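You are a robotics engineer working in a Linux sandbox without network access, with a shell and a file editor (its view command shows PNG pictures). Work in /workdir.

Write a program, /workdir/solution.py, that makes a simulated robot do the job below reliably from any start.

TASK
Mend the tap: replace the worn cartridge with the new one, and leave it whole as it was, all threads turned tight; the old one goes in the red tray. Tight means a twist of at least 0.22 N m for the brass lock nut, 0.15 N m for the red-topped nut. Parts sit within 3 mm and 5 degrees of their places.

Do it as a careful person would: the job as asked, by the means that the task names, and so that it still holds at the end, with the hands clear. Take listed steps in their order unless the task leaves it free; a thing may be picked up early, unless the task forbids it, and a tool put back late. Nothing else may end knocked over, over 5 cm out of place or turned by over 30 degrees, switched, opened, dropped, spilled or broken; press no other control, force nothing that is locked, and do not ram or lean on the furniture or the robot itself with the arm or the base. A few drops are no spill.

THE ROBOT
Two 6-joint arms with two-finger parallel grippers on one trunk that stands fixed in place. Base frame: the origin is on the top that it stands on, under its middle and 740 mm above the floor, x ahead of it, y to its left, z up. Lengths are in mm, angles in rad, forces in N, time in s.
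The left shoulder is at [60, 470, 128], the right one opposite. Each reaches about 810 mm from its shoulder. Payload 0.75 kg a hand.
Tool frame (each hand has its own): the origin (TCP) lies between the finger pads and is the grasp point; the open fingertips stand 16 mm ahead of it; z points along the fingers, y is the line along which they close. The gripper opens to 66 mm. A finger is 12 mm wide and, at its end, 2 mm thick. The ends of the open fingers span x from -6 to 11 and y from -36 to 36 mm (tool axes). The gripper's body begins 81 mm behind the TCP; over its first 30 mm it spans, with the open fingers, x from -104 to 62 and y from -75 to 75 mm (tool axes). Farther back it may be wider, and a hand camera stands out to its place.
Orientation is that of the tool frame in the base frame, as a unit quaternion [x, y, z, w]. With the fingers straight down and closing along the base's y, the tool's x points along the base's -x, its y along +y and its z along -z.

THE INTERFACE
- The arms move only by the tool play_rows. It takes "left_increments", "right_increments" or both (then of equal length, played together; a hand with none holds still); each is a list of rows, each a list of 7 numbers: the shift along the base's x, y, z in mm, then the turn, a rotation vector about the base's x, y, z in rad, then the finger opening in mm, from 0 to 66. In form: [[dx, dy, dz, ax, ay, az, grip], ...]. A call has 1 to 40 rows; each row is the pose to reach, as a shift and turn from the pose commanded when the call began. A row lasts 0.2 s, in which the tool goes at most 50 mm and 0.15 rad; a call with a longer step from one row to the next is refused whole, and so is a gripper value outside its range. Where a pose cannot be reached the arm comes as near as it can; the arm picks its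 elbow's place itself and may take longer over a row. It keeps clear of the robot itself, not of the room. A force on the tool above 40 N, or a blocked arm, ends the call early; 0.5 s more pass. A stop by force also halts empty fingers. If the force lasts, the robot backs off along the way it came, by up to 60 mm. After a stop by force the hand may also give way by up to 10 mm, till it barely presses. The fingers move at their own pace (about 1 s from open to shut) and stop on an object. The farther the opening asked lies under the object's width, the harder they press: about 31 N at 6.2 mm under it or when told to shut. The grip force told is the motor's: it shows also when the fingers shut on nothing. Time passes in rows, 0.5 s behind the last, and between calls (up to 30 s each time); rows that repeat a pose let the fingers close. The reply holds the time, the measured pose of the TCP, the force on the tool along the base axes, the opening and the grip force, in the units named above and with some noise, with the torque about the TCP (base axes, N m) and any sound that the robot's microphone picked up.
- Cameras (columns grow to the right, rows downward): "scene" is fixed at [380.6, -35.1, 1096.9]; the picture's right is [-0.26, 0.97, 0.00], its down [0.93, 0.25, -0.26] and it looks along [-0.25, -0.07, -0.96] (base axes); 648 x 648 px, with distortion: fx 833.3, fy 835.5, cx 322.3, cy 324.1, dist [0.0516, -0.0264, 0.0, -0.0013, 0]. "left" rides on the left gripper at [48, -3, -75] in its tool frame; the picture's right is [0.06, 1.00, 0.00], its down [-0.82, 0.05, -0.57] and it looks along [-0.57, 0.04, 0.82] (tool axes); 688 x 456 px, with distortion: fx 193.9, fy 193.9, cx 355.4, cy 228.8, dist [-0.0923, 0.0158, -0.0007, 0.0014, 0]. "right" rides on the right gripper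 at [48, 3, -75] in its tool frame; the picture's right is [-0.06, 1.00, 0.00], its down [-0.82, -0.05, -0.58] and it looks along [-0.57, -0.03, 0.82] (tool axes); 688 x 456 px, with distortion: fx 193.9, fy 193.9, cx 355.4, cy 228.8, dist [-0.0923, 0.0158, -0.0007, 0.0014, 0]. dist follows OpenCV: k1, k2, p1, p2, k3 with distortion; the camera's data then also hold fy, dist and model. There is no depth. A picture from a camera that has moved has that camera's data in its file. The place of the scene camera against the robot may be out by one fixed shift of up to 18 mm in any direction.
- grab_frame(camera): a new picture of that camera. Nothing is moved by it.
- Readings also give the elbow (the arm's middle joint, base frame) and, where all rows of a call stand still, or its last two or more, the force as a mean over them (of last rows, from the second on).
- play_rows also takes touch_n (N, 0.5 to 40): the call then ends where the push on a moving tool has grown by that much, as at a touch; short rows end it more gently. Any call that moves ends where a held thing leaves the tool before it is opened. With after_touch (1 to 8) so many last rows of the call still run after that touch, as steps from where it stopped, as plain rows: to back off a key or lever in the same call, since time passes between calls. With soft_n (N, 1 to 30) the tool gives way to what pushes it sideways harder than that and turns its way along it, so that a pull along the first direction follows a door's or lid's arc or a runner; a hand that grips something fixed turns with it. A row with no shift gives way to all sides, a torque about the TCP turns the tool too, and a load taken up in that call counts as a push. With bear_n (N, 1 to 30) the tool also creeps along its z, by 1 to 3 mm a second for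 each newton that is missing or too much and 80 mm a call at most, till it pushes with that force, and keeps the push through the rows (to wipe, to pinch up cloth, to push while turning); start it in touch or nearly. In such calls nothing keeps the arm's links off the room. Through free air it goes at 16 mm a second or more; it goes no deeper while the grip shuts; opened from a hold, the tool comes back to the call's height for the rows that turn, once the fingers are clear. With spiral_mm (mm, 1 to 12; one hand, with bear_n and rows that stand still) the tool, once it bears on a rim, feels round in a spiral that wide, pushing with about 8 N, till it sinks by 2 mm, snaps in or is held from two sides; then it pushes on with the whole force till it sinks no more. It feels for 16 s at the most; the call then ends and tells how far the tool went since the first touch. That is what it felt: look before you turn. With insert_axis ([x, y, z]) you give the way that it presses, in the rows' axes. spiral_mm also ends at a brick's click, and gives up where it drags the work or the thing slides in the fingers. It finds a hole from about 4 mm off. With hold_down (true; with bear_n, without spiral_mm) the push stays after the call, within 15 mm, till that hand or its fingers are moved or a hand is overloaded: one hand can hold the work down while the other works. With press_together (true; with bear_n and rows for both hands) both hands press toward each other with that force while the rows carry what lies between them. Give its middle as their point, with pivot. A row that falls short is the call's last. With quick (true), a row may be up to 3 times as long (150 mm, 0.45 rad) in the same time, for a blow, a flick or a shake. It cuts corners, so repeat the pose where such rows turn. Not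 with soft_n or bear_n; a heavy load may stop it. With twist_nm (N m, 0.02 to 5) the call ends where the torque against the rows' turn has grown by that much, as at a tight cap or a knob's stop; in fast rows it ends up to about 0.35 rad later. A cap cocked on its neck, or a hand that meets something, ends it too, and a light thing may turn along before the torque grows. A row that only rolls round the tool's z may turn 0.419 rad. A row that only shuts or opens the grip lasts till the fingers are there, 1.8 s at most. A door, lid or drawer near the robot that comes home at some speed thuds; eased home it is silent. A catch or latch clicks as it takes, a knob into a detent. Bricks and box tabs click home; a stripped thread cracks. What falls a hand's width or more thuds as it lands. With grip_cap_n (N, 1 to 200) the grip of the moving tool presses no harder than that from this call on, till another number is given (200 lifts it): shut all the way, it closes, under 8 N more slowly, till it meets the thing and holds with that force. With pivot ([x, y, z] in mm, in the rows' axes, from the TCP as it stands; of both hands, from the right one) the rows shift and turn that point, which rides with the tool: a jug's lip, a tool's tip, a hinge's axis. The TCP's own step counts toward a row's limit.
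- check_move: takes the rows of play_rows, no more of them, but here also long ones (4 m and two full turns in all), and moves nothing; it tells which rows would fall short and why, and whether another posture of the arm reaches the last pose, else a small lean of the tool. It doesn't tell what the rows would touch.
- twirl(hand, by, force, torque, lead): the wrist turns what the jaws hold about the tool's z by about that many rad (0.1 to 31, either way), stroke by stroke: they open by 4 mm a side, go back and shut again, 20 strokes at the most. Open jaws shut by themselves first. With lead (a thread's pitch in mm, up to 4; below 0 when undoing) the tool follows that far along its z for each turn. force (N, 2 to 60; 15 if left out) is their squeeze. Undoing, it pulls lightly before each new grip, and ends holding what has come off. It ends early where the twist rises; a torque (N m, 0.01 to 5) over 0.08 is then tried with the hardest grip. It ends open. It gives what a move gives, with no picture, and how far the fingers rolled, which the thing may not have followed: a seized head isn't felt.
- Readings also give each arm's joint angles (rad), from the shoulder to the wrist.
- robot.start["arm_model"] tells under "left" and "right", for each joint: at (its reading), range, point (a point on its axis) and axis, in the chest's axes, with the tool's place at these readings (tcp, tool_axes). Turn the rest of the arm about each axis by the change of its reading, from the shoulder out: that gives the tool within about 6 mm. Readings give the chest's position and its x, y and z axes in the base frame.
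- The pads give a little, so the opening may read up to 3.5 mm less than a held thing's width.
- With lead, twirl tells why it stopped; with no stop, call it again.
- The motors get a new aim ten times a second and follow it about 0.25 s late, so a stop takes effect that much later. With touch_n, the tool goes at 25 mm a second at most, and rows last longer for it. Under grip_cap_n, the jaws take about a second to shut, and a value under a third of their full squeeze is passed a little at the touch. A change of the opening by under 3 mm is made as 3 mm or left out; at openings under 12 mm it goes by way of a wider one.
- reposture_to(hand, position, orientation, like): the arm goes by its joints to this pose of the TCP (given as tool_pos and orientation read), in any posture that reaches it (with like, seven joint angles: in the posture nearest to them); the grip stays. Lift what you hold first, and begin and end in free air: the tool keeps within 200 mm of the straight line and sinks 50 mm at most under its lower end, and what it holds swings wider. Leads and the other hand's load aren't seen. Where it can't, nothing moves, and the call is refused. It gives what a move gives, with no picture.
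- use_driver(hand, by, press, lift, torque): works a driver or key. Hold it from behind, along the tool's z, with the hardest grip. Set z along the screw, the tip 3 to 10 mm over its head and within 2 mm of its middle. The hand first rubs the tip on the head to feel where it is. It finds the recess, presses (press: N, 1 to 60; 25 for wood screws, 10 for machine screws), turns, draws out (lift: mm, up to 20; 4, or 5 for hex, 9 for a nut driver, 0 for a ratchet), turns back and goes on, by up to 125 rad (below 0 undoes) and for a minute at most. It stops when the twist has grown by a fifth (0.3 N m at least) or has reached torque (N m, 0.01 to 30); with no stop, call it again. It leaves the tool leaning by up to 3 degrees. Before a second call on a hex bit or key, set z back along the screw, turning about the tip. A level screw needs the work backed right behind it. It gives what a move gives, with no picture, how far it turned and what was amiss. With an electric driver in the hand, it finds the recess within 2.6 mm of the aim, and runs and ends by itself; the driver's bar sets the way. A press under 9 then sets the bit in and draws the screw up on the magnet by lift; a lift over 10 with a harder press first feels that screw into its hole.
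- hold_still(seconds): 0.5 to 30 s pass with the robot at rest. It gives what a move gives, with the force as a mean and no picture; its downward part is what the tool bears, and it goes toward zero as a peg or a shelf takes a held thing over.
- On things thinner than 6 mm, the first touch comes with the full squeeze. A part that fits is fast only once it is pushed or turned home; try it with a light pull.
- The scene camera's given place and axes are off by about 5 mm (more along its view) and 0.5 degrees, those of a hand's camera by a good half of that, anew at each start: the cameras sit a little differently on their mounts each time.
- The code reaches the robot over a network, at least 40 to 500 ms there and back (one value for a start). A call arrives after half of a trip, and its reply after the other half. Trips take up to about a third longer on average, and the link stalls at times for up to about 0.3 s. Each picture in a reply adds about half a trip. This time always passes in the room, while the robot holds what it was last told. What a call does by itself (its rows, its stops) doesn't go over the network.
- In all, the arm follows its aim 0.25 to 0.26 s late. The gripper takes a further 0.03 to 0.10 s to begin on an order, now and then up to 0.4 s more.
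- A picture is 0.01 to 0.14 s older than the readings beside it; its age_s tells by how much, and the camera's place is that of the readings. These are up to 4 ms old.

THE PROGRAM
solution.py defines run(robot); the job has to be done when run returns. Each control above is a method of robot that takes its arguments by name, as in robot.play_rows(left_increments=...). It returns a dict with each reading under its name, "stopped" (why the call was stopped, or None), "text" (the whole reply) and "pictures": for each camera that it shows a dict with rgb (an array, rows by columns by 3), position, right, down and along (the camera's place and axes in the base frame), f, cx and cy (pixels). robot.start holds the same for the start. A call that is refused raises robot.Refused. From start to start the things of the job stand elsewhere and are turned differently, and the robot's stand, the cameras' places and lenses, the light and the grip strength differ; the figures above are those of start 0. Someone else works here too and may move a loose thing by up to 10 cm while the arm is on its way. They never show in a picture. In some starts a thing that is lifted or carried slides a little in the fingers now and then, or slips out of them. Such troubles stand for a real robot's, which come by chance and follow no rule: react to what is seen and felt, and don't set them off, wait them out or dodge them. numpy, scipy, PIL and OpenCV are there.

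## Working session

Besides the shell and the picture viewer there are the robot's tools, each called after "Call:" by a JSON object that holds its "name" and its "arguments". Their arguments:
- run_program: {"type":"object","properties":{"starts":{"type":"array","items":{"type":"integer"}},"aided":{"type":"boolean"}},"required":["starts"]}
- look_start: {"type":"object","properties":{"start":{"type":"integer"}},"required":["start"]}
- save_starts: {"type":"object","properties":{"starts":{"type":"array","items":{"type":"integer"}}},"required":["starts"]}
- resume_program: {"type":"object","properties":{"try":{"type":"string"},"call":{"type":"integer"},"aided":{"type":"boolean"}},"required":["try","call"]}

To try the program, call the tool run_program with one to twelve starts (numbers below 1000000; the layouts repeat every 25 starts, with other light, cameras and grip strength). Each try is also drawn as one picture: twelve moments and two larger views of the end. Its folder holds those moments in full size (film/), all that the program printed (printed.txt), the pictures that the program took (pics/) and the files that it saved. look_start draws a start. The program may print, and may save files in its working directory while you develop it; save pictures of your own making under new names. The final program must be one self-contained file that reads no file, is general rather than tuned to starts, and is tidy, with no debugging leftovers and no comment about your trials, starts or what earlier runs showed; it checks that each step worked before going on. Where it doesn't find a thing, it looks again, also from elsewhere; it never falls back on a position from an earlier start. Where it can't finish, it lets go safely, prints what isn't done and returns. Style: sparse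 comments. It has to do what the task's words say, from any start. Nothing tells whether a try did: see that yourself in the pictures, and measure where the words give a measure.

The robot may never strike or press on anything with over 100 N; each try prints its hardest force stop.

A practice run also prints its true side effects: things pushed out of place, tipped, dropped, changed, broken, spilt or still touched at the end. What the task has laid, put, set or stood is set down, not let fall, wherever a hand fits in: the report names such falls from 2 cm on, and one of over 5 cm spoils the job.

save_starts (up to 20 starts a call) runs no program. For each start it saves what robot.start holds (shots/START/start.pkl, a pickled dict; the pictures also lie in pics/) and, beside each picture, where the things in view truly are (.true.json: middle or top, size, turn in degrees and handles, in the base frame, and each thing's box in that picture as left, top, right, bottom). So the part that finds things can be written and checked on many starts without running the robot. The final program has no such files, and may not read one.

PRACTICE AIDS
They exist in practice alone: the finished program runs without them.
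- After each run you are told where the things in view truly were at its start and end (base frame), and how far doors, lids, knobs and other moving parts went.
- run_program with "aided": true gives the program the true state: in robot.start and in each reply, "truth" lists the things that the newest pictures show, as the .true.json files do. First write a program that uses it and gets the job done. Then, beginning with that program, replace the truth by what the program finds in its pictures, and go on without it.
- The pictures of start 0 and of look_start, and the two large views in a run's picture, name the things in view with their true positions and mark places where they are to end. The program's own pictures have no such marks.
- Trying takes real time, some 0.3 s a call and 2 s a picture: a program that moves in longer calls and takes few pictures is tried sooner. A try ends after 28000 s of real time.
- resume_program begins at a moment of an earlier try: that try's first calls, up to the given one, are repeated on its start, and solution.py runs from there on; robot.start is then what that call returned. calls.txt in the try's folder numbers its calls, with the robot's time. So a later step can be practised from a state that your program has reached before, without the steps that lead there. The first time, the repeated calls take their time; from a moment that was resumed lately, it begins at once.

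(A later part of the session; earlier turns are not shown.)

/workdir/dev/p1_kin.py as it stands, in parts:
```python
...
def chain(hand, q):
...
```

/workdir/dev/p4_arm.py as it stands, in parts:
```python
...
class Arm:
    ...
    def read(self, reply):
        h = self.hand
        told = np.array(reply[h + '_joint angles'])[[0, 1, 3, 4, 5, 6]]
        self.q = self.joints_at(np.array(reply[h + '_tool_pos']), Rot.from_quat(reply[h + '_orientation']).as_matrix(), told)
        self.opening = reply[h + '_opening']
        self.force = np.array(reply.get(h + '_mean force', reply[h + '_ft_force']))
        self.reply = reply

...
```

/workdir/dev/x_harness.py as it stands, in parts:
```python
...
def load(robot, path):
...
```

```bash
cd /workdir; cat > tmp/an9.py <<'EOF'
exec(open('tmp/lib.py').read())
for run in ['005_start0','005_start19','005_start3']:
    log=pickle.load(open(f'runs/{run}/log.pkl','rb'))
    gos=[e for e in log if e['kind']=='go'];h=gos[0]['h'];last=None
    print(run,h)
    for e in gos:
        r=e['r'];q=np.array(r[h+'_joint angles'])[[0,1,3,4,5,6]]
        p,R,ax,pt=chain(h,q)
        F=np.array(r.get(h+'_mean force',r[h+'_ft_force']));M=np.array(r[h+'_ft_torque'])
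        eff=np.r_[-np.cross(ax[:3],pt[3]-pt[:3])@F/1000,-ax[3:]@M]
        if last is not None: print(np.round(q,2),'dq',np.round(q-last,2),'eff',eff)
        last=q
EOF
python3 tmp/an9.py
```

```text
005_start0 left
[ 0.28 -0.3   1.57 -0.    1.87  0.28] dq [ 0.  0.  0. -0.  0.  0.] eff [ 0.3  -1.12  0.65 -0.08  0.11  0.11]
[ 0.28 -0.3   1.57 -0.    1.87  0.28] dq [0. 0. 0. 0. 0. 0.] eff [ 0.27 -1.01  0.61 -0.03  0.09  0.06]
[ 0.28 -0.31  1.57 -0.    1.87  0.28] dq [ 0. -0.  0.  0.  0.  0.] eff [ 0.32 -0.93  0.52 -0.08  0.08  0.09]
[ 0.28 -0.31  1.57 -0.    1.87  0.28] dq [0. 0. 0. 0. 0. 0.] eff [ 0.3  -1.11  0.35 -0.05  0.08  0.06]
[ 0.29 -0.31  1.57 -0.    1.87  0.28] dq [0. 0. 0. 0. 0. 0.] eff [ 0.18 -0.99  0.27 -0.06  0.04  0.05]
[ 0.29 -0.31  1.57 -0.    1.87  0.28] dq [0. 0. 0. 0. 0. 0.] eff [ 0.3  -0.96  0.18 -0.06  0.15  0.08]
[ 0.29 -0.31  1.58 -0.    1.87  0.28] dq [0. 0. 0. 0. 0. 0.] eff [ 0.24 -0.89  0.01 -0.04  0.1   0.08]
[ 0.29 -0.31  1.58 -0.    1.88  0.28] dq [ 0. -0.  0.  0.  0.  0.] eff [ 0.25 -0.79  0.   -0.06  0.08  0.09]
[ 0.29 -0.31  1.58 -0.    1.88  0.28] dq [0. 0. 0. 0. 0. 0.] eff [ 0.24 -0.65 -0.01 -0.05  0.07  0.08]
[ 0.29 -0.31  1.58 -0.    1.88  0.28] dq [0. 0. 0. 0. 0. 0.] eff [ 0.22 -0.73 -0.03 -0.    0.02  0.03]
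[ 0.29 -0.31  1.58 -0.    1.88  0.28] dq [0. 0. 0. 0. 0. 0.] eff [ 0.2  -0.37  0.05 -0.09  0.06  0.1 ]
[ 0.29 -0.31  1.58 -0.    1.88  0.28] dq [0. 0. 0. 0. 0. 0.] eff [ 0.18 -0.51  0.01 -0.03  0.06  0.05]
[ 0.29 -0.31  1.58 -0.    1.88  0.28] dq [ 0. -0.  0.  0.  0.  0.] eff [ 0.17 -0.37  0.12 -0.05  0.03  0.09]
[ 0.29 -0.31  1.58 -0.    1.88  0.29] dq [0. 0. 0. 0. 0. 0.] eff [ 0.21 -0.44  0.03 -0.06  0.06  0.06]
[ 0.29 -0.31  1.58 -0.    1.88  0.29] dq [0. 0. 0. 0. 0. 0.] eff [ 0.11 -0.39  0.03 -0.02  0.01  0.06]
[ 0.29 -0.31  1.58 -0.    1.88  0.29] dq [0. 0. 0. 0. 0. 0.] eff [ 0.17 -0.45 -0.07 -0.03  0.02  0.07]
[ 0.29 -0.31  1.58 -0.    1.88  0.29] dq [0. 0. 0. 0. 0. 0.] eff [ 0.07 -0.27 -0.02 -0.03  0.04  0.09]
[ 0.29 -0.31  1.58 -0.    1.88  0.29] dq [0. 0. 0. 0. 0. 0.] eff [ 0.13 -0.29 -0.03 -0.01  0.02  0.05]
[ 0.29 -0.31  1.58 -0.    1.88  0.29] dq [0. 0. 0. 0. 0. 0.] eff [ 0.09 -0.46 -0.06 -0.05  0.02  0.1 ]
[ 0.29 -0.31  1.58 -0.    1.88  0.29] dq [0. 0. 0. 0. 0. 0.] eff [ 0.07 -0.22  0.04  0.   -0.    0.02]
[ 0.29 -0.31  1.58 -0.    1.88  0.29] dq [0. 0. 0. 0. 0. 0.] eff [ 0.09 -0.26  0.01 -0.03  0.01  0.04]
[ 0.29 -0.31  1.58 -0.    1.88  0.29] dq [0. 0. 0. 0. 0. 0.] eff [ 0.08 -0.17 -0.02 -0.05 -0.    0.06]
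[ 0.29 -0.31  1.58 -0.    1.88  0.29] dq [0. 0. 0. 0. 0. 0.] eff [ 0.04 -0.25  0.02 -0.    0.01  0.01]
[ 0.29 -0.31  1.58 -0.    1.88  0.29] dq [ 0. -0.  0.  0.  0.  0.] eff [ 0.1  -0.42 -0.06  0.01  0.06  0.02]
[ 0.29 -0.31  1.58 -0.    1.88  0.29] dq [0. 0. 0. 0. 0. 0.] eff [-0.02 -0.4  -0.08 -0.01  0.01  0.06]
[ 0.29 -0.31  1.58 -0.    1.88  0.29] dq [0. 0. 0. 0. 0. 0.] eff [ 0.1  -0.16  0.   -0.03  0.04  0.03]
[ 0.29 -0.31  1.58 -0.    1.88  0.29] dq [0. 0. 0. 0. 0. 0.] eff [ 0.09 -0.27 -0.06 -0.02 -0.03  0.05]
[ 0.29 -0.31  1.58 -0.    1.88  0.29] dq [0. 0. 0. 0. 0. 0.] eff [ 0.08 -0.12  0.05 -0.   -0.02  0.09]
[ 0.29 -0.31  1.58 -0.    1.88  0.29] dq [0. 0. 0. 0. 0. 0.] eff [ 0.01 -0.2  -0.04 -0.02  0.    0.04]
[ 0.29 -0.31  1.58 -0.    1.88  0.29] dq [0. 0. 0. 0. 0. 0.] eff [ 0.05 -0.05  0.05 -0.01  0.03  0.05]
[ 0.29 -0.31  1.58 -0.    1.88  0.29] dq [0. 0. 0. 0. 0. 0.] eff [ 0.06 -0.19  0.01 -0.03 -0.01  0.05]
[ 0.29 -0.31  1.58 -0.    1.88  0.29] dq [0. 0. 0. 0. 0. 0.] eff [ 0.07 -0.16  0.01 -0.04  0.01  0.05]
[ 0.29 -0.31  1.58 -0.    1.88  0.29] dq [0. 0. 0. 0. 0. 0.] eff [ 0.14 -0.1   0.01 -0.02  0.02  0.02]
[ 0.29 -0.31  1.58 -0.    1.88  0.29] dq [0. 0. 0. 0. 0. 0.] eff [-0.   -0.12 -0.05  0.   -0.02  0.05]
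[ 0.29 -0.31  1.58 -0.    1.88  0.29] dq [0. 0. 0. 0. 0. 0.] eff [ 0.11 -0.19 -0.04  0.02  0.    0.  ]
[ 0.29 -0.31  1.58 -0.    1.88  0.29] dq [0. 0. 0. 0. 0. 0.] eff [ 0.02 -0.08 -0.02  0.02 -0.02 -0.02]
[ 0.29 -0.31  1.58 -0.    1.88  0.29] dq [0. 0. 0. 0. 0. 0.] eff [ 0.07 -0.18 -0.05  0.01  0.01  0.02]
[ 0.29 -0.31  1.58 -0.    1.88  0.29] dq [0. 0. 0. 0. 0. 0.] eff [ 0.06 -0.07  0.04  0.01 -0.02  0.03]
[ 0.29 -0.31  1.58 -0.    1.88  0.29] dq [0. 0. 0. 0. 0. 0.] eff [ 0.07 -0.08  0.02 -0.01  0.    0.01]
[ 0.29 -0.31  1.58 -0.    1.88  0.29] dq [0. 0. 0. 0. 0. 0.] eff [ 0.11 -0.07  0.07 -0.01 -0.    0.05]
[ 0.29 -0.31  1.58 -0.    1.88  0.29] dq [0. 0. 0. 0. 0. 0.] eff [ 0.05 -0.13 -0.05  0.01  0.02  0.03]
[ 0.29 -0.31  1.58 -0.    1.88  0.29] dq [0. 0. 0. 0. 0. 0.] eff [ 0.04 -0.09  0.   -0.01 -0.03  0.03]
[ 0.29 -0.31  1.58 -0.    1.88  0.29] dq [0. 0. 0. 0. 0. 0.] eff [ 0.04 -0.07  0.01 -0.03 -0.01  0.02]
[ 0.29 -0.31  1.58 -0.    1.88  0.29] dq [0. 0. 0. 0. 0. 0.] eff [-0.04 -0.11  0.    0.02 -0.02 -0.01]
[ 0.29 -0.31  1.58 -0.    1.88  0.29] dq [0. 0. 0. 0. 0. 0.] eff [ 0.04 -0.13 -0.07 -0.01  0.    0.03]
[ 0.29 -0.31  1.58 -0.    1.88  0.29] dq [0. 0. 0. 0. 0. 0.] eff [ 0.04 -0.11 -0.03 -0.02 -0.   -0.02]
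[ 0.29 -0.31  1.58 -0.    1.88  0.29] dq [0. 0. 0. 0. 0. 0.] eff [-0.04 -0.05 -0.05 -0.    0.01  0.01]
[ 0.29 -0.31  1.58 -0.    1.88  0.29] dq [0. 0. 0. 0. 0. 0.] eff [ 0.1  -0.1   0.05  0.01  0.    0.05]
[ 0.29 -0.31  1.58 -0.    1.88  0.29] dq [0. 0. 0. 0. 0. 0.] eff [ 0.04 -0.16 -0.01  0.    0.01  0.03]
[ 0.29 -0.31  1.58 -0.    1.88  0.29] dq [0. 0. 0. 0. 0. 0.] eff [ 0.06 -0.09 -0.03  0.02 -0.05  0.  ]
[ 0.29 -0.31  1.58 -0.    1.88  0.29] dq [0. 0. 0. 0. 0. 0.] eff [ 0.11 -0.02  0.03  0.02 -0.01 -0.01]
[ 0.29 -0.31  1.58 -0.    1.88  0.29] dq [0. 0. 0. 0. 0. 0.] eff [ 0.04 -0.04 -0.01  0.01 -0.03  0.03]
[ 0.29 -0.31  1.58 -0.    1.88  0.29] dq [0. 0. 0. 0. 0. 0.] eff [ 0.07 -0.06 -0.07  0.03 -0.02 -0.01]
[ 0.29 -0.31  1.58 -0.    1.88  0.29] dq [0. 0. 0. 0. 0. 0.] eff [-0.01 -0.12 -0.01 -0.02  0.01  0.04]
[ 0.29 -0.31  1.58 -0.    1.88  0.29] dq [0. 0. 0. 0. 0. 0.] eff [ 0.04 -0.04  0.03 -0.02  0.04 -0.  ]
[ 0.29 -0.31  1.58 -0.    1.88  0.29] dq [0. 0. 0. 0. 0. 0.] eff [-0.    0.02  0.1   0.   -0.   -0.01]
[ 0.29 -0.31  1.58 -0.    1.88  0.29] dq [0. 0. 0. 0. 0. 0.] eff [ 0.15 -0.22 -0.08 -0.03 -0.    0.01]
[ 0.29 -0.31  1.58 -0.    1.88  0.29] dq [0. 0. 0. 0. 0. 0.] eff [ 0.08 -0.1  -0.05 -0.   -0.    0.04]
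[ 0.29 -0.31  1.58 -0.    1.88  0.29] dq [0. 0. 0. 0. 0. 0.] eff [ 0.07 -0.03  0.06 -0.02 -0.02  0.01]
[ 0.29 -0.31  1.58 -0.    1.88  0.29] dq [0. 0. 0. 0. 0. 0.] eff [ 0.02 -0.12 -0.04 -0.    0.01  0.04]
[ 0.29 -0.31  1.58 -0.    1.88  0.29] dq [0. 0. 0. 0. 0. 0.] eff [ 0.07 -0.11 -0.03 -0.05 -0.    0.05]
[ 0.29 -0.31  1.58 -0.    1.88  0.29] dq [0. 0. 0. 0. 0. 0.] eff [-0.03 -0.08  0.04  0.    0.    0.06]
[ 0.29 -0.31  1.58 -0.    1.88  0.29] dq [0. 0. 0. 0. 0. 0.] eff [ 0.06  0.   -0.01 -0.02 -0.01  0.02]
[ 0.29 -0.31  1.58 -0.    1.88  0.29] dq [0. 0. 0. 0. 0. 0.] eff [ 0.06 -0.13 -0.06  0.01 -0.01  0.03]
[ 0.29 -0.31  1.58 -0.    1.88  0.29] dq [0. 0. 0. 0. 0. 0.] eff [-0.   -0.06 -0.01 -0.    0.    0.01]
[ 0.29 -0.31  1.58 -0.    1.88  0.29] dq [0. 0. 0. 0. 0. 0.] eff [ 0.05 -0.16 -0.06 -0.   -0.03  0.01]
[ 0.29 -0.31  1.58 -0.    1.88  0.29] dq [0. 0. 0. 0. 0. 0.] eff [-0.01 -0.    0.   -0.02  0.02  0.02]
[ 0.29 -0.31  1.58 -0.    1.88  0.29] dq [0. 0. 0. 0. 0. 0.] eff [ 0.04 -0.04 -0.    0.    0.04  0.02]
[ 0.29 -0.31  1.58 -0.    1.88  0.29] dq [0. 0. 0. 0. 0. 0.] eff [ 0.    0.04 -0.02  0.01  0.02 -0.  ]
[ 0.29 -0.31  1.58 -0.    1.88  0.29] dq [0. 0. 0. 0. 0. 0.] eff [ 0.09 -0.07 -0.03 -0.03 -0.    0.04]
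[ 0.29 -0.31  1.58 -0.    1.88  0.29] dq [0. 0. 0. 0. 0. 0.] eff [-0.02 -0.14 -0.04  0.03  0.   -0.01]
[ 0.29 -0.31  1.58 -0.    1.88  0.29] dq [0. 0. 0. 0. 0. 0.] eff [ 0.14 -0.    0.02  0.   -0.   -0.01]
[ 0.29 -0.31  1.58 -0.    1.88  0.29] dq [0. 0. 0. 0. 0. 0.] eff [ 0.02  0.01  0.05 -0.04 -0.03  0.05]
[ 0.29 -0.31  1.58 -0.    1.88  0.29] dq [0. 0. 0. 0. 0. 0.] eff [-0.11  0.05  0.02 -0.01  0.01  0.01]
[ 0.29 -0.31  1.58 -0.    1.88  0.29] dq [0. 0. 0. 0. 0. 0.] eff [ 0.03  0.03  0.05  0.   -0.03  0.  ]
[ 0.29 -0.31  1.58 -0.    1.88  0.29] dq [0. 0. 0. 0. 0. 0.] eff [-0.05 -0.21 -0.1  -0.02 -0.   -0.02]
[ 0.29 -0.31  1.58 -0.    1.88  0.29] dq [0. 0. 0. 0. 0. 0.] eff [ 0.1   0.01  0.06 -0.01  0.   -0.  ]
[ 0.29 -0.31  1.58 -0.    1.88  0.29] dq [0. 0. 0. 0. 0. 0.] eff [ 0.03  0.    0.02  0.   -0.01  0.01]
[ 0.29 -0.31  1.58 -0.    1.88  0.29] dq [0. 0. 0. 0. 0. 0.] eff [ 0.02 -0.09 -0.02 -0.01 -0.01 -0.  ]
[ 0.29 -0.31  1.58 -0.    1.88  0.29] dq [0. 0. 0. 0. 0. 0.] eff [ 0.04  0.05  0.03  0.   -0.02 -0.02]
[ 0.29 -0.31  1.58 -0.    1.88  0.29] dq [0. 0. 0. 0. 0. 0.] eff [ 0.08 -0.1  -0.05 -0.    0.02  0.03]
[ 0.29 -0.31  1.58 -0.    1.88  0.29] dq [0. 0. 0. 0. 0. 0.] eff [-0.02 -0.07  0.01  0.   -0.02  0.04]
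[ 0.29 -0.31  1.58 -0.    1.88  0.29] dq [0. 0. 0. 0. 0. 0.] eff [ 0.12  0.1   0.06 -0.   -0.02  0.02]
[ 0.29 -0.31  1.58 -0.    1.88  0.29] dq [0. 0. 0. 0. 0. 0.] eff [ 0.03 -0.16 -0.04  0.01  0.02 -0.  ]
[ 0.29 -0.31  1.58 -0.    1.88  0.29] dq [0. 0. 0. 0. 0. 0.] eff [-0.06 -0.13 -0.02 -0.05 -0.03  0.02]
[ 0.29 -0.31  1.58 -0.    1.88  0.29] dq [0. 0. 0. 0. 0. 0.] eff [ 0.04  0.01  0.01  0.01  0.02 -0.  ]
[ 0.29 -0.31  1.58 -0.    1.88  0.29] dq [0. 0. 0. 0. 0. 0.] eff [-0.01  0.   -0.02  0.01 -0.04  0.  ]
[ 0.29 -0.31  1.58 -0.    1.88  0.29] dq [0. 0. 0. 0. 0. 0.] eff [ 0.07  0.05  0.02 -0.03 -0.   -0.01]
[ 0.29 -0.31  1.58 -0.    1.88  0.29] dq [0. 0. 0. 0. 0. 0.] eff [-0.06 -0.01  0.04  0.02  0.    0.  ]
[ 0.29 -0.31  1.58 -0.    1.88  0.29] dq [0. 0. 0. 0. 0. 0.] eff [-0.08  0.01  0.01 -0.04 -0.01  0.04]
[ 0.29 -0.31  1.58 -0.    1.88  0.29] dq [0. 0. 0. 0. 0. 0.] eff [-0.05 -0.    0.03  0.01 -0.02  0.02]
[ 0.29 -0.31  1.58 -0.    1.88  0.29] dq [0. 0. 0. 0. 0. 0.] eff [-0.04 -0.05  0.01  0.   -0.01  0.01]
005_start19 right
[ 0.28 -0.31  1.58 -0.    1.87  0.28] dq [0. 0. 0. 0. 0. 0.] eff [ 0.36 -1.19  0.59 -0.09  0.09  0.08]
[ 0.28 -0.31  1.58 -0.    1.88  0.28] dq [0. 0. 0. 0. 0. 0.] eff [ 0.3  -1.14  0.44 -0.11  0.11  0.13]
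[ 0.28 -0.31  1.58 -0.    1.88  0.28] dq [ 0. -0.  0.  0.  0.  0.] eff [ 0.28 -1.12  0.31 -0.07  0.05  0.07]
[ 0.28 -0.31  1.58 -0.    1.88  0.28] dq [0. 0. 0. 0. 0. 0.] eff [ 0.38 -0.93  0.21 -0.09  0.04  0.07]
[ 0.28 -0.31  1.58 -0.    1.88  0.28] dq [0. 0. 0. 0. 0. 0.] eff [ 0.25 -0.93  0.18 -0.09  0.02  0.1 ]
[ 0.28 -0.31  1.58 -0.    1.88  0.28] dq [0. 0. 0. 0. 0. 0.] eff [ 0.27 -0.65  0.21 -0.08  0.04  0.07]
[ 0.28 -0.31  1.58 -0.    1.88  0.28] dq [ 0. -0.  0.  0.  0.  0.] eff [ 0.22 -0.6   0.13 -0.07  0.04  0.12]
[ 0.28 -0.31  1.58 -0.    1.88  0.28] dq [0. 0. 0. 0. 0. 0.] eff [ 0.23 -0.73  0.06 -0.07 -0.    0.04]
[ 0.28 -0.31  1.58 -0.    1.88  0.28] dq [0. 0. 0. 0. 0. 0.] eff [ 0.13 -0.54  0.02 -0.07  0.    0.1 ]
[ 0.28 -0.31  1.58 -0.    1.88  0.28] dq [0. 0. 0. 0. 0. 0.] eff [ 0.14 -0.5  -0.01 -0.02  0.03  0.04]
[ 0.28 -0.31  1.58 -0.    1.88  0.28] dq [ 0. -0.  0.  0.  0.  0.] eff [ 0.12 -0.46  0.01 -0.    0.06  0.06]
[ 0.28 -0.31  1.58 -0.    1.88  0.28] dq [0. 0. 0. 0. 0. 0.] eff [ 0.1  -0.53 -0.05  0.01 -0.01  0.03]
[ 0.28 -0.31  1.58 -0.    1.88  0.28] dq [0. 0. 0. 0. 0. 0.] eff [ 0.07 -0.38 -0.01 -0.02 -0.01  0.05]
[ 0.28 -0.31  1.58 -0.    1.88  0.28] dq [0. 0. 0. 0. 0. 0.] eff [ 0.12 -0.33  0.01 -0.04  0.05  0.05]
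[ 0.28 -0.31  1.58 -0.    1.88  0.28] dq [0. 0. 0. 0. 0. 0.] eff [ 0.13 -0.49 -0.12 -0.07 -0.02  0.07]
[ 0.28 -0.31  1.58 -0.    1.88  0.28] dq [0. 0. 0. 0. 0. 0.] eff [ 0.15 -0.24 -0.01 -0.02  0.02  0.06]
[ 0.28 -0.31  1.58 -0.    1.88  0.28] dq [0. 0. 0. 0. 0. 0.] eff [ 0.04 -0.26 -0.03 -0.06 -0.03  0.07]
[ 0.29 -0.31  1.58 -0.    1.88  0.28] dq [0. 0. 0. 0. 0. 0.] eff [ 0.09 -0.09  0.06 -0.   -0.04  0.03]
[ 0.29 -0.31  1.58 -0.    1.88  0.28] dq [0. 0. 0. 0. 0. 0.] eff [-0.02 -0.2  -0.02 -0.   -0.    0.04]
[ 0.29 -0.32  1.58 -0.    1.88  0.28] dq [ 0. -0.  0.  0.  0.  0.] eff [ 0.08 -0.27 -0.06 -0.03 -0.    0.03]
[ 0.29 -0.32  1.58 -0.    1.88  0.28] dq [0. 0. 0. 0. 0. 0.] eff [ 0.1  -0.18 -0.01  0.   -0.02  0.04]
[ 0.29 -0.32  1.58 -0.    1.88  0.28] dq [0. 0. 0. 0. 0. 0.] eff [ 0.11 -0.26 -0.02 -0.   -0.    0.04]
[ 0.29 -0.32  1.58 -0.    1.88  0.28] dq [0. 0. 0. 0. 0. 0.] eff [ 0.06 -0.16 -0.04  0.01  0.    0.02]
[ 0.29 -0.32  1.58 -0.    1.88  0.28] dq [0. 0. 0. 0. 0. 0.] eff [ 0.03 -0.1   0.01  0.01 -0.   -0.01]
[ 0.29 -0.32  1.58 -0.    1.88  0.28] dq [0. 0. 0. 0. 0. 0.] eff [ 0.08 -0.19 -0.07 -0.05  0.    0.04]
[ 0.29 -0.32  1.58 -0.    1.88  0.28] dq [0. 0. 0. 0. 0. 0.] eff [ 0.13 -0.21  0.01  0.    0.04 -0.  ]
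[ 0.29 -0.32  1.58 -0.    1.88  0.28] dq [0. 0. 0. 0. 0. 0.] eff [ 0.03  0.06  0.13  0.03 -0.02  0.04]
[ 0.29 -0.32  1.58 -0.    1.88  0.28] dq [0. 0. 0. 0. 0. 0.] eff [ 0.08 -0.06  0.02 -0.01  0.03 -0.  ]
[ 0.29 -0.32  1.58 -0.    1.88  0.28] dq [0. 0. 0. 0. 0. 0.] eff [ 0.05 -0.03  0.01 -0.    0.03  0.03]
[ 0.29 -0.32  1.58 -0.    1.88  0.28] dq [0. 0. 0. 0. 0. 0.] eff [ 0.03 -0.17 -0.1  -0.01 -0.01  0.04]
[ 0.29 -0.32  1.58 -0.    1.88  0.28] dq [0. 0. 0. 0. 0. 0.] eff [ 0.09  0.07  0.05  0.06 -0.04  0.02]
[ 0.29 -0.32  1.58 -0.    1.88  0.28] dq [0. 0. 0. 0. 0. 0.] eff [-0.04 -0.03  0.03 -0.   -0.01  0.03]
[ 0.29 -0.32  1.58 -0.    1.88  0.28] dq [0. 0. 0. 0. 0. 0.] eff [ 0.06 -0.02  0.02 -0.02 -0.03  0.04]
[ 0.29 -0.32  1.58 -0.    1.88  0.28] dq [0. 0. 0. 0. 0. 0.] eff [ 0.03  0.15  0.15 -0.02  0.01  0.03]
[ 0.29 -0.32  1.58 -0.    1.88  0.28] dq [0. 0. 0. 0. 0. 0.] eff [ 0.08 -0.08 -0.04 -0.04 -0.01  0.01]
[ 0.29 -0.32  1.58 -0.    1.88  0.28] dq [0. 0. 0. 0. 0. 0.] eff [-0.05  0.1   0.04 -0.   -0.02  0.02]
[ 0.29 -0.32  1.58 -0.    1.88  0.28] dq [0. 0. 0. 0. 0. 0.] eff [ 0.04 -0.03 -0.02 -0.01 -0.01  0.02]
[ 0.29 -0.32  1.58 -0.    1.88  0.28] dq [0. 0. 0. 0. 0. 0.] eff [-0.01  0.09  0.09 -0.01  0.   -0.  ]
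[ 0.29 -0.32  1.58 -0.    1.88  0.28] dq [0. 0. 0. 0. 0. 0.] eff [ 0.01  0.04  0.09  0.02 -0.02 -0.01]
[ 0.29 -0.32  1.58 -0.    1.88  0.28] dq [0. 0. 0. 0. 0. 0.] eff [-0.06  0.02  0.01 -0.    0.01  0.01]
[ 0.29 -0.32  1.58 -0.    1.88  0.28] dq [0. 0. 0. 0. 0. 0.] eff [ 0.02 -0.15 -0.09 -0.01 -0.01  0.01]
[ 0.29 -0.32  1.58 -0.    1.88  0.28] dq [0. 0. 0. 0. 0. 0.] eff [ 0.03  0.03  0.05  0.01 -0.02  0.02]
[ 0.29 -0.32  1.58 -0.    1.88  0.28] dq [0. 0. 0. 0. 0. 0.] eff [ 0.07 -0.11 -0.03  0.    0.02  0.01]
[ 0.29 -0.32  1.58 -0.    1.88  0.28] dq [0. 0. 0. 0. 0. 0.] eff [-0.01 -0.07 -0.03 -0.02 -0.03  0.  ]
[ 0.29 -0.32  1.58 -0.    1.88  0.28] dq [0. 0. 0. 0. 0. 0.] eff [-0.02  0.05  0.04 -0.03  0.01  0.04]
[ 0.29 -0.32  1.58 -0.    1.88  0.28] dq [0. 0. 0. 0. 0. 0.] eff [ 0.08 -0.05 -0.01  0.01  0.01 -0.01]
[ 0.29 -0.32  1.58 -0.    1.88  0.28] dq [0. 0. 0. 0. 0. 0.] eff [-0.05 -0.07 -0.03 -0.02 -0.03  0.01]
[ 0.29 -0.32  1.58 -0.    1.88  0.28] dq [0. 0. 0. 0. 0. 0.] eff [-0.02 -0.14 -0.05 -0.   -0.04  0.  ]
[ 0.29 -0.32  1.58 -0.    1.88  0.28] dq [0. 0. 0. 0. 0. 0.] eff [ 0.01  0.09  0.05 -0.03  0.02  0.01]
[ 0.29 -0.32  1.58 -0.    1.88  0.28] dq [0. 0. 0. 0. 0. 0.] eff [ 0.01 -0.07 -0.05  0.02  0.02 -0.04]
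[ 0.29 -0.32  1.58 -0.    1.88  0.28] dq [0. 0. 0. 0. 0. 0.] eff [-0.01  0.12  0.03 -0.01  0.04 -0.  ]
[ 0.29 -0.32  1.58 -0.    1.88  0.28] dq [0. 0. 0. 0. 0. 0.] eff [ 0.03  0.15  0.08 -0.01  0.    0.03]
[ 0.29 -0.32  1.58 -0.    1.88  0.28] dq [0. 0. 0. 0. 0. 0.] eff [ 0.02 -0.17 -0.06 -0.    0.01  0.04]
[ 0.29 -0.32  1.58 -0.    1.88  0.28] dq [0. 0. 0. 0. 0. 0.] eff [ 0.03  0.12  0.03  0.02 -0.02  0.  ]
[ 0.29 -0.32  1.58 -0.    1.88  0.28] dq [0. 0. 0. 0. 0. 0.] eff [ 0.01  0.08  0.06 -0.01 -0.03  0.04]
[ 0.29 -0.32  1.58 -0.    1.88  0.28] dq [0. 0. 0. 0. 0. 0.] eff [ 0.07 -0.02  0.05  0.01  0.01  0.04]
[ 0.29 -0.32  1.58 -0.    1.88  0.28] dq [0. 0. 0. 0. 0. 0.] eff [-0.    0.09  0.1   0.01 -0.    0.  ]
[ 0.29 -0.32  1.58 -0.    1.88  0.28] dq [0. 0. 0. 0. 0. 0.] eff [ 0.07  0.04  0.07 -0.02 -0.01  0.02]
[ 0.29 -0.32  1.58 -0.    1.88  0.28] dq [ 0.  0.  0. -0.  0.  0.] eff [-0.02 -0.06  0.    0.02 -0.01  0.  ]
[ 0.29 -0.32  1.58 -0.    1.88  0.28] dq [0. 0. 0. 0. 0. 0.] eff [-0.07  0.13  0.16 -0.02  0.01  0.03]
[ 0.29 -0.32  1.58 -0.    1.88  0.28] dq [0. 0. 0. 0. 0. 0.] eff [ 0.06  0.04 -0.05 -0.02  0.01  0.02]
[ 0.29 -0.32  1.58 -0.    1.88  0.28] dq [0. 0. 0. 0. 0. 0.] eff [ 0.02 -0.12 -0.04 -0.02  0.03 -0.  ]
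[ 0.29 -0.32  1.58 -0.    1.88  0.28] dq [0. 0. 0. 0. 0. 0.] eff [ 0.    0.03 -0.02 -0.02  0.02  0.02]
[ 0.29 -0.32  1.58 -0.    1.88  0.28] dq [0. 0. 0. 0. 0. 0.] eff [ 0.01 -0.11  0.01 -0.02  0.02  0.01]
[ 0.29 -0.32  1.58 -0.    1.88  0.28] dq [0. 0. 0. 0. 0. 0.] eff [ 0.02  0.11  0.01 -0.   -0.01  0.03]
[ 0.29 -0.32  1.58 -0.    1.88  0.28] dq [0. 0. 0. 0. 0. 0.] eff [ 0.08 -0.14 -0.07  0.02 -0.02  0.03]
[ 0.29 -0.32  1.58 -0.    1.88  0.28] dq [0. 0. 0. 0. 0. 0.] eff [-0.03 -0.1   0.02  0.   -0.01 -0.01]
[ 0.29 -0.32  1.58 -0.    1.88  0.28] dq [0. 0. 0. 0. 0. 0.] eff [ 0.04  0.01  0.03  0.01 -0.    0.  ]
[ 0.29 -0.32  1.58 -0.    1.88  0.28] dq [0. 0. 0. 0. 0. 0.] eff [-0.   -0.09  0.   -0.05  0.    0.02]
[ 0.29 -0.32  1.58 -0.    1.88  0.28] dq [0. 0. 0. 0. 0. 0.] eff [-0.02 -0.03  0.    0.01  0.01 -0.  ]
[ 0.29 -0.32  1.58 -0.    1.88  0.28] dq [0. 0. 0. 0. 0. 0.] eff [-0.06 -0.09 -0.05 -0.03 -0.   -0.01]
[ 0.29 -0.32  1.58 -0.    1.88  0.28] dq [0. 0. 0. 0. 0. 0.] eff [0.06 0.02 0.01 0.02 0.01 0.02]
[ 0.29 -0.32  1.58 -0.    1.88  0.28] dq [0. 0. 0. 0. 0. 0.] eff [-0.08 -0.   -0.04  0.02  0.01  0.03]
[ 0.29 -0.32  1.58 -0.    1.88  0.28] dq [0. 0. 0. 0. 0. 0.] eff [ 0.02  0.09  0.08  0.04  0.03 -0.02]
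[ 0.29 -0.32  1.58 -0.    1.88  0.28] dq [0. 0. 0. 0. 0. 0.] eff [ 0.07  0.05  0.03 -0.01 -0.02  0.  ]
[ 0.29 -0.32  1.58 -0.    1.88  0.28] dq [0. 0. 0. 0. 0. 0.] eff [ 0.08 -0.03 -0.03 -0.03 -0.   -0.01]
[ 0.29 -0.32  1.58 -0.    1.88  0.28] dq [0. 0. 0. 0. 0. 0.] eff [ 0.02 -0.02 -0.07 -0.01 -0.01  0.01]
[ 0.29 -0.32  1.58 -0.    1.88  0.28] dq [0. 0. 0. 0. 0. 0.] eff [ 0.02  0.14  0.07  0.01 -0.   -0.03]
[ 0.29 -0.32  1.58 -0.    1.88  0.28] dq [0. 0. 0. 0. 0. 0.] eff [-0.01 -0.02 -0.06 -0.    0.    0.01]
[ 0.29 -0.32  1.58 -0.    1.88  0.28] dq [0. 0. 0. 0. 0. 0.] eff [ 0.01 -0.02 -0.07  0.01  0.01 -0.01]
[ 0.29 -0.32  1.58 -0.    1.88  0.28] dq [0. 0. 0. 0. 0. 0.] eff [ 0.02  0.05  0.03  0.01 -0.   -0.01]
[ 0.29 -0.32  1.58 -0.    1.88  0.28] dq [0. 0. 0. 0. 0. 0.] eff [ 0.    0.1   0.04  0.    0.01 -0.  ]
[ 0.29 -0.32  1.58 -0.    1.88  0.28] dq [0. 0. 0. 0. 0. 0.] eff [ 0.12  0.07  0.01  0.01 -0.   -0.03]
[ 0.29 -0.32  1.58 -0.    1.88  0.28] dq [0. 0. 0. 0. 0. 0.] eff [-0.02  0.11  0.06  0.    0.    0.  ]
[ 0.29 -0.32  1.58 -0.    1.88  0.28] dq [0. 0. 0. 0. 0. 0.] eff [ 0.02  0.18  0.12 -0.    0.    0.01]
[ 0.29 -0.32  1.58 -0.    1.88  0.28] dq [0. 0. 0. 0. 0. 0.] eff [-0.01  0.09  0.05  0.   -0.02  0.01]
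[ 0.29 -0.32  1.58 -0.    1.88  0.28] dq [0. 0. 0. 0. 0. 0.] eff [-0.05  0.05  0.05  0.02 -0.01 -0.03]
[ 0.29 -0.32  1.58 -0.    1.88  0.28] dq [0. 0. 0. 0. 0. 0.] eff [ 0.02  0.08  0.03 -0.03  0.02  0.01]
[ 0.29 -0.32  1.58 -0.    1.88  0.28] dq [0. 0. 0. 0. 0. 0.] eff [ 0.03  0.02  0.   -0.    0.   -0.02]
[ 0.29 -0.32  1.58 -0.    1.88  0.28] dq [0. 0. 0. 0. 0. 0.] eff [ 0.1   0.06  0.06  0.02  0.   -0.01]
[ 0.29 -0.32  1.58 -0.    1.88  0.28] dq [0. 0. 0. 0. 0. 0.] eff [ 0.01 -0.01 -0.07 -0.02  0.    0.02]
[ 0.29 -0.32  1.58 -0.    1.88  0.28] dq [0. 0. 0. 0. 0. 0.] eff [ 0.05 -0.01 -0.02 -0.01 -0.01  0.  ]
005_start3 left
[ 0.29 -0.31  1.57  0.01  1.88  0.29] dq [ 0.  0.  0.  0.  0. -0.] eff [-0.29 -1.03  0.95  0.09 -0.09 -0.18]
[ 0.29 -0.31  1.57  0.01  1.88  0.29] dq [0. 0. 0. 0. 0. 0.] eff [-0.32 -1.01  0.81  0.08 -0.09 -0.17]
[ 0.29 -0.31  1.57  0.01  1.88  0.29] dq [ 0. -0.  0.  0.  0.  0.] eff [-0.31 -0.84  0.76  0.06 -0.09 -0.12]
[ 0.29 -0.31  1.57  0.01  1.88  0.29] dq [0. 0. 0. 0. 0. 0.] eff [-0.19 -0.94  0.53  0.08 -0.1  -0.13]
[ 0.29 -0.31  1.57  0.01  1.88  0.29] dq [0. 0. 0. 0. 0. 0.] eff [-0.21 -0.85  0.44  0.06 -0.06 -0.1 ]
[ 0.28 -0.31  1.57  0.01  1.88  0.29] dq [-0.  0.  0.  0.  0.  0.] eff [-0.19 -0.5   0.12  0.07 -0.03 -0.1 ]
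[ 0.28 -0.31  1.57  0.01  1.88  0.29] dq [ 0. -0.  0.  0.  0.  0.] eff [-0.18 -0.52 -0.02  0.06 -0.02 -0.09]
[ 0.28 -0.31  1.57  0.01  1.88  0.29] dq [0. 0. 0. 0. 0. 0.] eff [-0.21 -0.41  0.01  0.08 -0.   -0.09]
[ 0.28 -0.31  1.57  0.01  1.88  0.28] dq [ 0.  0.  0.  0.  0. -0.] eff [-0.16 -0.35  0.03  0.04 -0.05 -0.09]
[ 0.28 -0.31  1.57  0.01  1.88  0.28] dq [0. 0. 0. 0. 0. 0.] eff [-0.12 -0.32  0.07  0.02 -0.01 -0.09]
[ 0.28 -0.31  1.57  0.01  1.88  0.28] dq [0. 0. 0. 0. 0. 0.] eff [-0.15 -0.29 -0.06  0.09 -0.05 -0.1 ]
[ 0.28 -0.31  1.57  0.01  1.88  0.28] dq [0. 0. 0. 0. 0. 0.] eff [-0.14 -0.26  0.05  0.02  0.02 -0.03]
[ 0.28 -0.31  1.57  0.01  1.88  0.28] dq [ 0.  0.  0.  0. -0.  0.] eff [-0.1  -0.16  0.04  0.02 -0.02 -0.1 ]
[ 0.28 -0.31  1.57  0.01  1.88  0.28] dq [-0.  0.  0.  0.  0.  0.] eff [-0.14 -0.15  0.    0.    0.   -0.04]
[ 0.28 -0.31  1.57  0.01  1.88  0.28] dq [ 0. -0.  0.  0.  0.  0.] eff [-0.06 -0.13  0.05  0.02  0.01 -0.07]
[ 0.28 -0.31  1.57  0.01  1.88  0.28] dq [0. 0. 0. 0. 0. 0.] eff [-0.07 -0.23  0.02  0.04  0.01 -0.09]
[ 0.28 -0.31  1.57  0.01  1.88  0.28] dq [0. 0. 0. 0. 0. 0.] eff [-0.13 -0.16  0.01  0.04 -0.02 -0.04]
[ 0.28 -0.31  1.57  0.01  1.88  0.28] dq [0. 0. 0. 0. 0. 0.] eff [-0.13 -0.22 -0.05 -0.01 -0.01  0.01]
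[ 0.28 -0.31  1.57  0.01  1.88  0.28] dq [0. 0. 0. 0. 0. 0.] eff [-0.05 -0.03  0.08  0.   -0.04 -0.07]
[ 0.28 -0.31  1.57  0.01  1.88  0.28] dq [0. 0. 0. 0. 0. 0.] eff [-0.08 -0.12 -0.01  0.05  0.   -0.06]
[ 0.28 -0.31  1.57  0.01  1.88  0.28] dq [ 0.  0.  0.  0.  0. -0.] eff [-0.11 -0.18 -0.08 -0.01 -0.03 -0.02]
[ 0.28 -0.31  1.57  0.01  1.88  0.28] dq [0. 0. 0. 0. 0. 0.] eff [ 0.01 -0.22 -0.02  0.03 -0.03 -0.08]
[ 0.28 -0.31  1.57  0.01  1.88  0.28] dq [0. 0. 0. 0. 0. 0.] eff [-0.1  -0.06  0.03  0.02  0.03 -0.05]
[ 0.28 -0.31  1.57  0.01  1.88  0.28] dq [0. 0. 0. 0. 0. 0.] eff [-0.1   0.03  0.1   0.02 -0.01 -0.02]
[ 0.28 -0.31  1.57  0.01  1.88  0.28] dq [0. 0. 0. 0. 0. 0.] eff [-0.08 -0.24 -0.06  0.05  0.01 -0.07]
[ 0.28 -0.31  1.57  0.01  1.88  0.28] dq [0. 0. 0. 0. 0. 0.] eff [-0.06 -0.1   0.05  0.   -0.02 -0.05]
[ 0.28 -0.31  1.57  0.01  1.88  0.28] dq [0. 0. 0. 0. 0. 0.] eff [-0.06 -0.05 -0.01 -0.   -0.03 -0.02]
[ 0.28 -0.31  1.57  0.01  1.88  0.28] dq [0. 0. 0. 0. 0. 0.] eff [-0.05 -0.05  0.03  0.02  0.01 -0.04]
[ 0.28 -0.31  1.57  0.01  1.88  0.28] dq [0. 0. 0. 0. 0. 0.] eff [-0.1  -0.13 -0.05 -0.01 -0.03 -0.01]
[ 0.28 -0.31  1.57  0.01  1.88  0.28] dq [0. 0. 0. 0. 0. 0.] eff [-0.05 -0.12 -0.02 -0.01  0.02 -0.06]
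[ 0.28 -0.31  1.57  0.01  1.88  0.28] dq [0. 0. 0. 0. 0. 0.] eff [ 0.02 -0.08 -0.   -0.01  0.   -0.01]
[ 0.28 -0.31  1.57  0.01  1.88  0.28] dq [0. 0. 0. 0. 0. 0.] eff [ 0.05 -0.    0.06  0.01 -0.   -0.  ]
[ 0.28 -0.31  1.57  0.01  1.88  0.28] dq [0. 0. 0. 0. 0. 0.] eff [ 0.03  0.01  0.01 -0.01  0.03  0.  ]
[ 0.28 -0.31  1.57  0.01  1.88  0.28] dq [0. 0. 0. 0. 0. 0.] eff [-0.1  -0.1   0.02 -0.03  0.04  0.  ]
[ 0.28 -0.31  1.57  0.01  1.88  0.28] dq [0. 0. 0. 0. 0. 0.] eff [-0.05 -0.08  0.02  0.02  0.03 -0.02]
[ 0.28 -0.31  1.57  0.01  1.88  0.28] dq [0. 0. 0. 0. 0. 0.] eff [-0.06 -0.06  0.05  0.01  0.06 -0.07]
[ 0.28 -0.31  1.57  0.01  1.88  0.28] dq [0. 0. 0. 0. 0. 0.] eff [-0.05 -0.07  0.05 -0.01 -0.   -0.03]
[ 0.28 -0.31  1.57  0.01  1.88  0.28] dq [0. 0. 0. 0. 0. 0.] eff [-0.01 -0.04 -0.05  0.02 -0.   -0.05]
[ 0.28 -0.31  1.57  0.01  1.88  0.28] dq [0. 0. 0. 0. 0. 0.] eff [-0.07 -0.12 -0.06  0.03 -0.01 -0.07]
[ 0.28 -0.31  1.57  0.01  1.88  0.28] dq [0. 0. 0. 0. 0. 0.] eff [-0.05 -0.01  0.01  0.01  0.03  0.  ]
[ 0.28 -0.31  1.57  0.01  1.88  0.28] dq [0. 0. 0. 0. 0. 0.] eff [-0.01  0.   -0.   -0.01  0.02 -0.03]
[ 0.28 -0.31  1.57  0.01  1.88  0.28] dq [0. 0. 0. 0. 0. 0.] eff [ 0.01 -0.12 -0.03  0.04 -0.01 -0.03]
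[ 0.28 -0.31  1.57  0.01  1.88  0.28] dq [0. 0. 0. 0. 0. 0.] eff [-0.   -0.14 -0.05  0.01 -0.03 -0.  ]
[ 0.28 -0.31  1.57  0.01  1.88  0.28] dq [0. 0. 0. 0. 0. 0.] eff [-0.08 -0.15 -0.03 -0.01  0.   -0.01]
[ 0.28 -0.31  1.57  0.01  1.88  0.28] dq [0. 0. 0. 0. 0. 0.] eff [-0.   -0.18 -0.05 -0.02 -0.   -0.04]
[ 0.28 -0.31  1.57  0.01  1.88  0.28] dq [0. 0. 0. 0. 0. 0.] eff [ 0.02 -0.04  0.04 -0.02 -0.    0.01]
[ 0.28 -0.31  1.57  0.01  1.88  0.28] dq [0. 0. 0. 0. 0. 0.] eff [-0.1  -0.1  -0.06  0.01  0.01  0.  ]
[ 0.28 -0.31  1.57  0.01  1.88  0.28] dq [0. 0. 0. 0. 0. 0.] eff [-0.03 -0.02 -0.01 -0.   -0.01 -0.  ]
[ 0.28 -0.31  1.57  0.01  1.88  0.28] dq [0. 0. 0. 0. 0. 0.] eff [ 0.03 -0.01  0.05  0.02 -0.01 -0.02]
[ 0.28 -0.31  1.57  0.01  1.88  0.28] dq [0. 0. 0. 0. 0. 0.] eff [ 0.01 -0.09 -0.03  0.01  0.02 -0.03]
[ 0.28 -0.31  1.57  0.01  1.88  0.28] dq [0. 0. 0. 0. 0. 0.] eff [-0.08 -0.05 -0.02 -0.01 -0.02 -0.01]
[ 0.28 -0.31  1.57  0.01  1.88  0.28] dq [0. 0. 0. 0. 0. 0.] eff [ 0.01 -0.16 -0.12 -0.01  0.01 -0.06]
[ 0.28 -0.31  1.57  0.01  1.88  0.28] dq [0. 0. 0. 0. 0. 0.] eff [-0.06 -0.09 -0.05  0.01  0.04  0.02]
[ 0.28 -0.31  1.57  0.01  1.88  0.28] dq [0. 0. 0. 0. 0. 0.] eff [ 0.02  0.03  0.04  0.01  0.01 -0.03]
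[ 0.28 -0.31  1.57  0.01  1.88  0.28] dq [0. 0. 0. 0. 0. 0.] eff [-0.05 -0.05 -0.04  0.02  0.05 -0.02]
[ 0.28 -0.31  1.57  0.01  1.88  0.28] dq [0. 0. 0. 0. 0. 0.] eff [-0.06  0.09  0.03  0.    0.05 -0.03]
[ 0.28 -0.31  1.57  0.01  1.88  0.28] dq [0. 0. 0. 0. 0. 0.] eff [ 0.03 -0.06  0.01 -0.02 -0.02 -0.01]
[ 0.28 -0.31  1.57  0.01  1.88  0.28] dq [0. 0. 0. 0. 0. 0.] eff [-0.08 -0.07 -0.01  0.04 -0.02 -0.01]
[ 0.28 -0.31  1.57  0.01  1.88  0.28] dq [0. 0. 0. 0. 0. 0.] eff [-0.01  0.    0.06 -0.01  0.03 -0.01]
[ 0.28 -0.31  1.57  0.01  1.88  0.28] dq [0. 0. 0. 0. 0. 0.] eff [ 0.04 -0.02  0.02 -0.01  0.02 -0.02]
[ 0.28 -0.31  1.57  0.01  1.88  0.28] dq [0. 0. 0. 0. 0. 0.] eff [-0.01  0.16  0.07  0.    0.04  0.02]
[ 0.28 -0.31  1.57  0.01  1.88  0.28] dq [0. 0. 0. 0. 0. 0.] eff [ 0.01  0.01  0.01  0.01  0.   -0.02]
[ 0.28 -0.31  1.57  0.01  1.88  0.28] dq [0. 0. 0. 0. 0. 0.] eff [-0.01  0.03  0.05  0.02 -0.02 -0.01]
[ 0.28 -0.31  1.57  0.01  1.88  0.28] dq [0. 0. 0. 0. 0. 0.] eff [ 0.05  0.01  0.03 -0.02  0.02  0.02]
[ 0.28 -0.31  1.57  0.01  1.88  0.28] dq [0. 0. 0. 0. 0. 0.] eff [ 0.06 -0.03 -0.06 -0.02  0.01  0.  ]
[ 0.28 -0.31  1.57  0.01  1.88  0.28] dq [0. 0. 0. 0. 0. 0.] eff [ 0.   -0.1  -0.06 -0.01 -0.01 -0.04]
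[ 0.28 -0.31  1.57  0.01  1.88  0.28] dq [0. 0. 0. 0. 0. 0.] eff [-0.03 -0.01  0.01  0.01  0.01 -0.02]
[ 0.28 -0.31  1.57  0.01  1.88  0.28] dq [0. 0. 0. 0. 0. 0.] eff [-0.   -0.01  0.04  0.01  0.01 -0.04]
[ 0.28 -0.31  1.57  0.01  1.88  0.28] dq [0. 0. 0. 0. 0. 0.] eff [ 0.02 -0.03  0.04  0.01  0.02  0.01]
[ 0.28 -0.31  1.57  0.01  1.88  0.28] dq [0. 0. 0. 0. 0. 0.] eff [-0.05 -0.02 -0.03 -0.04  0.02  0.01]
[ 0.28 -0.31  1.57  0.01  1.88  0.28] dq [0. 0. 0. 0. 0. 0.] eff [-0.03  0.13  0.09  0.03 -0.03 -0.01]
[ 0.28 -0.31  1.57  0.01  1.88  0.28] dq [0. 0. 0. 0. 0. 0.] eff [ 0.02  0.06  0.09  0.01  0.01 -0.01]
[ 0.28 -0.31  1.57  0.01  1.88  0.28] dq [0. 0. 0. 0. 0. 0.] eff [ 0.03 -0.   -0.02  0.   -0.04 -0.04]
[ 0.28 -0.31  1.57  0.01  1.88  0.28] dq [0. 0. 0. 0. 0. 0.] eff [-0.08  0.01  0.    0.01 -0.03 -0.02]
[ 0.28 -0.31  1.57  0.01  1.88  0.28] dq [0. 0. 0. 0. 0. 0.] eff [-0.03 -0.01 -0.   -0.02 -0.01 -0.03]
[ 0.28 -0.31  1.57  0.01  1.88  0.28] dq [0. 0. 0. 0. 0. 0.] eff [-0.07  0.02  0.01  0.01 -0.02 -0.02]
[ 0.28 -0.31  1.57  0.01  1.88  0.28] dq [0. 0. 0. 0. 0. 0.] eff [-0.02  0.19  0.11  0.03  0.04  0.02]
[ 0.28 -0.31  1.57  0.01  1.88  0.28] dq [0. 0. 0. 0. 0. 0.] eff [ 0.05 -0.01 -0.03 -0.   -0.03 -0.04]
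[ 0.28 -0.31  1.57  0.01  1.88  0.28] dq [0. 0. 0. 0. 0. 0.] eff [ 0.01 -0.13 -0.05  0.04 -0.02 -0.04]
[ 0.28 -0.31  1.57  0.01  1.88  0.28] dq [0. 0. 0. 0. 0. 0.] eff [-0.05  0.11  0.09  0.01  0.01 -0.01]
[ 0.28 -0.31  1.57  0.01  1.88  0.28] dq [0. 0. 0. 0. 0. 0.] eff [ 0.02 -0.09 -0.06  0.02 -0.02 -0.02]
[ 0.28 -0.31  1.57  0.01  1.88  0.28] dq [0. 0. 0. 0. 0. 0.] eff [-0.04 -0.01  0.01 -0.01 -0.01 -0.01]
[ 0.28 -0.31  1.57  0.01  1.88  0.28] dq [0. 0. 0. 0. 0. 0.] eff [ 0.05 -0.06 -0.09  0.04  0.01 -0.01]
[ 0.28 -0.31  1.57  0.01  1.88  0.28] dq [0. 0. 0. 0. 0. 0.] eff [-0.03 -0.03  0.03 -0.02  0.02  0.03]
[ 0.28 -0.31  1.57  0.01  1.88  0.28] dq [0. 0. 0. 0. 0. 0.] eff [ 0.01  0.23  0.06 -0.   -0.03  0.02]
[ 0.28 -0.31  1.57  0.01  1.88  0.28] dq [0. 0. 0. 0. 0. 0.] eff [ 0.03 -0.02 -0.01 -0.01 -0.02 -0.  ]
[ 0.28 -0.31  1.57  0.01  1.88  0.28] dq [0. 0. 0. 0. 0. 0.] eff [ 0.01  0.07  0.04 -0.   -0.01 -0.03]
[ 0.28 -0.31  1.57  0.01  1.88  0.28] dq [0. 0. 0. 0. 0. 0.] eff [ 0.05  0.03 -0.01 -0.01  0.   -0.01]
[ 0.28 -0.31  1.57  0.01  1.88  0.28] dq [0. 0. 0. 0. 0. 0.] eff [-0.09 -0.04 -0.01  0.05 -0.   -0.  ]
[ 0.28 -0.31  1.57  0.01  1.88  0.28] dq [0. 0. 0. 0. 0. 0.] eff [-0.03  0.01  0.03 -0.02 -0.02  0.03]
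[ 0.28 -0.31  1.57  0.01  1.88  0.28] dq [0. 0. 0. 0. 0. 0.] eff [ 0.04 -0.02  0.    0.06 -0.03 -0.05]
[ 0.28 -0.31  1.57  0.01  1.88  0.28] dq [0. 0. 0. 0. 0. 0.] eff [-0.06  0.07  0.02  0.01  0.01 -0.01]
```

```bash
cd /workdir; cat > tmp/an9.py <<'EOF'
exec(open('tmp/lib.py').read())
for run,h in [('005_start0','right'),('005_start19','left'),('005_start3','right')]:
    log=pickle.load(open(f'runs/{run}/log.pkl','rb'))
    gos=[e for e in log if e['kind']=='go'][1:];h=gos[0]['h'];E=[];Q=[]
    for e in gos:
        r=e['r'];q=np.array(r[h+'_joint angles'])[[0,1,3,4,5,6]]
        p,R,ax,pt=chain(h,q)
        F=np.array(r.get(h+'_mean force',r[h+'_ft_force']));M=np.array(r[h+'_ft_torque'])
        E.append(np.r_[-np.cross(ax[:3],pt[3]-pt[:3])@F/1000,-ax[3:]@M]);Q.append(q)
    E=np.array(E);print(run,h,len(E),'p10',np.percentile(E,10,axis=0),'p90',np.percentile(E,90,axis=0))
EOF
python3 tmp/an9.py
```

```text
005_start0 right 92 p10 [-0.37 -1.92 -1.51 -0.05 -0.11 -0.14] p90 [0.37 1.07 1.19 0.08 0.12 0.14]
005_start19 left 92 p10 [-0.34 -1.68 -1.52 -0.06 -0.14 -0.11] p90 [0.32 0.97 1.14 0.05 0.14 0.12]
005_start3 right 92 p10 [-0.38 -2.29 -1.16 -0.09 -0.12 -0.12] p90 [0.39 1.26 0.92 0.09 0.11 0.13]
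```

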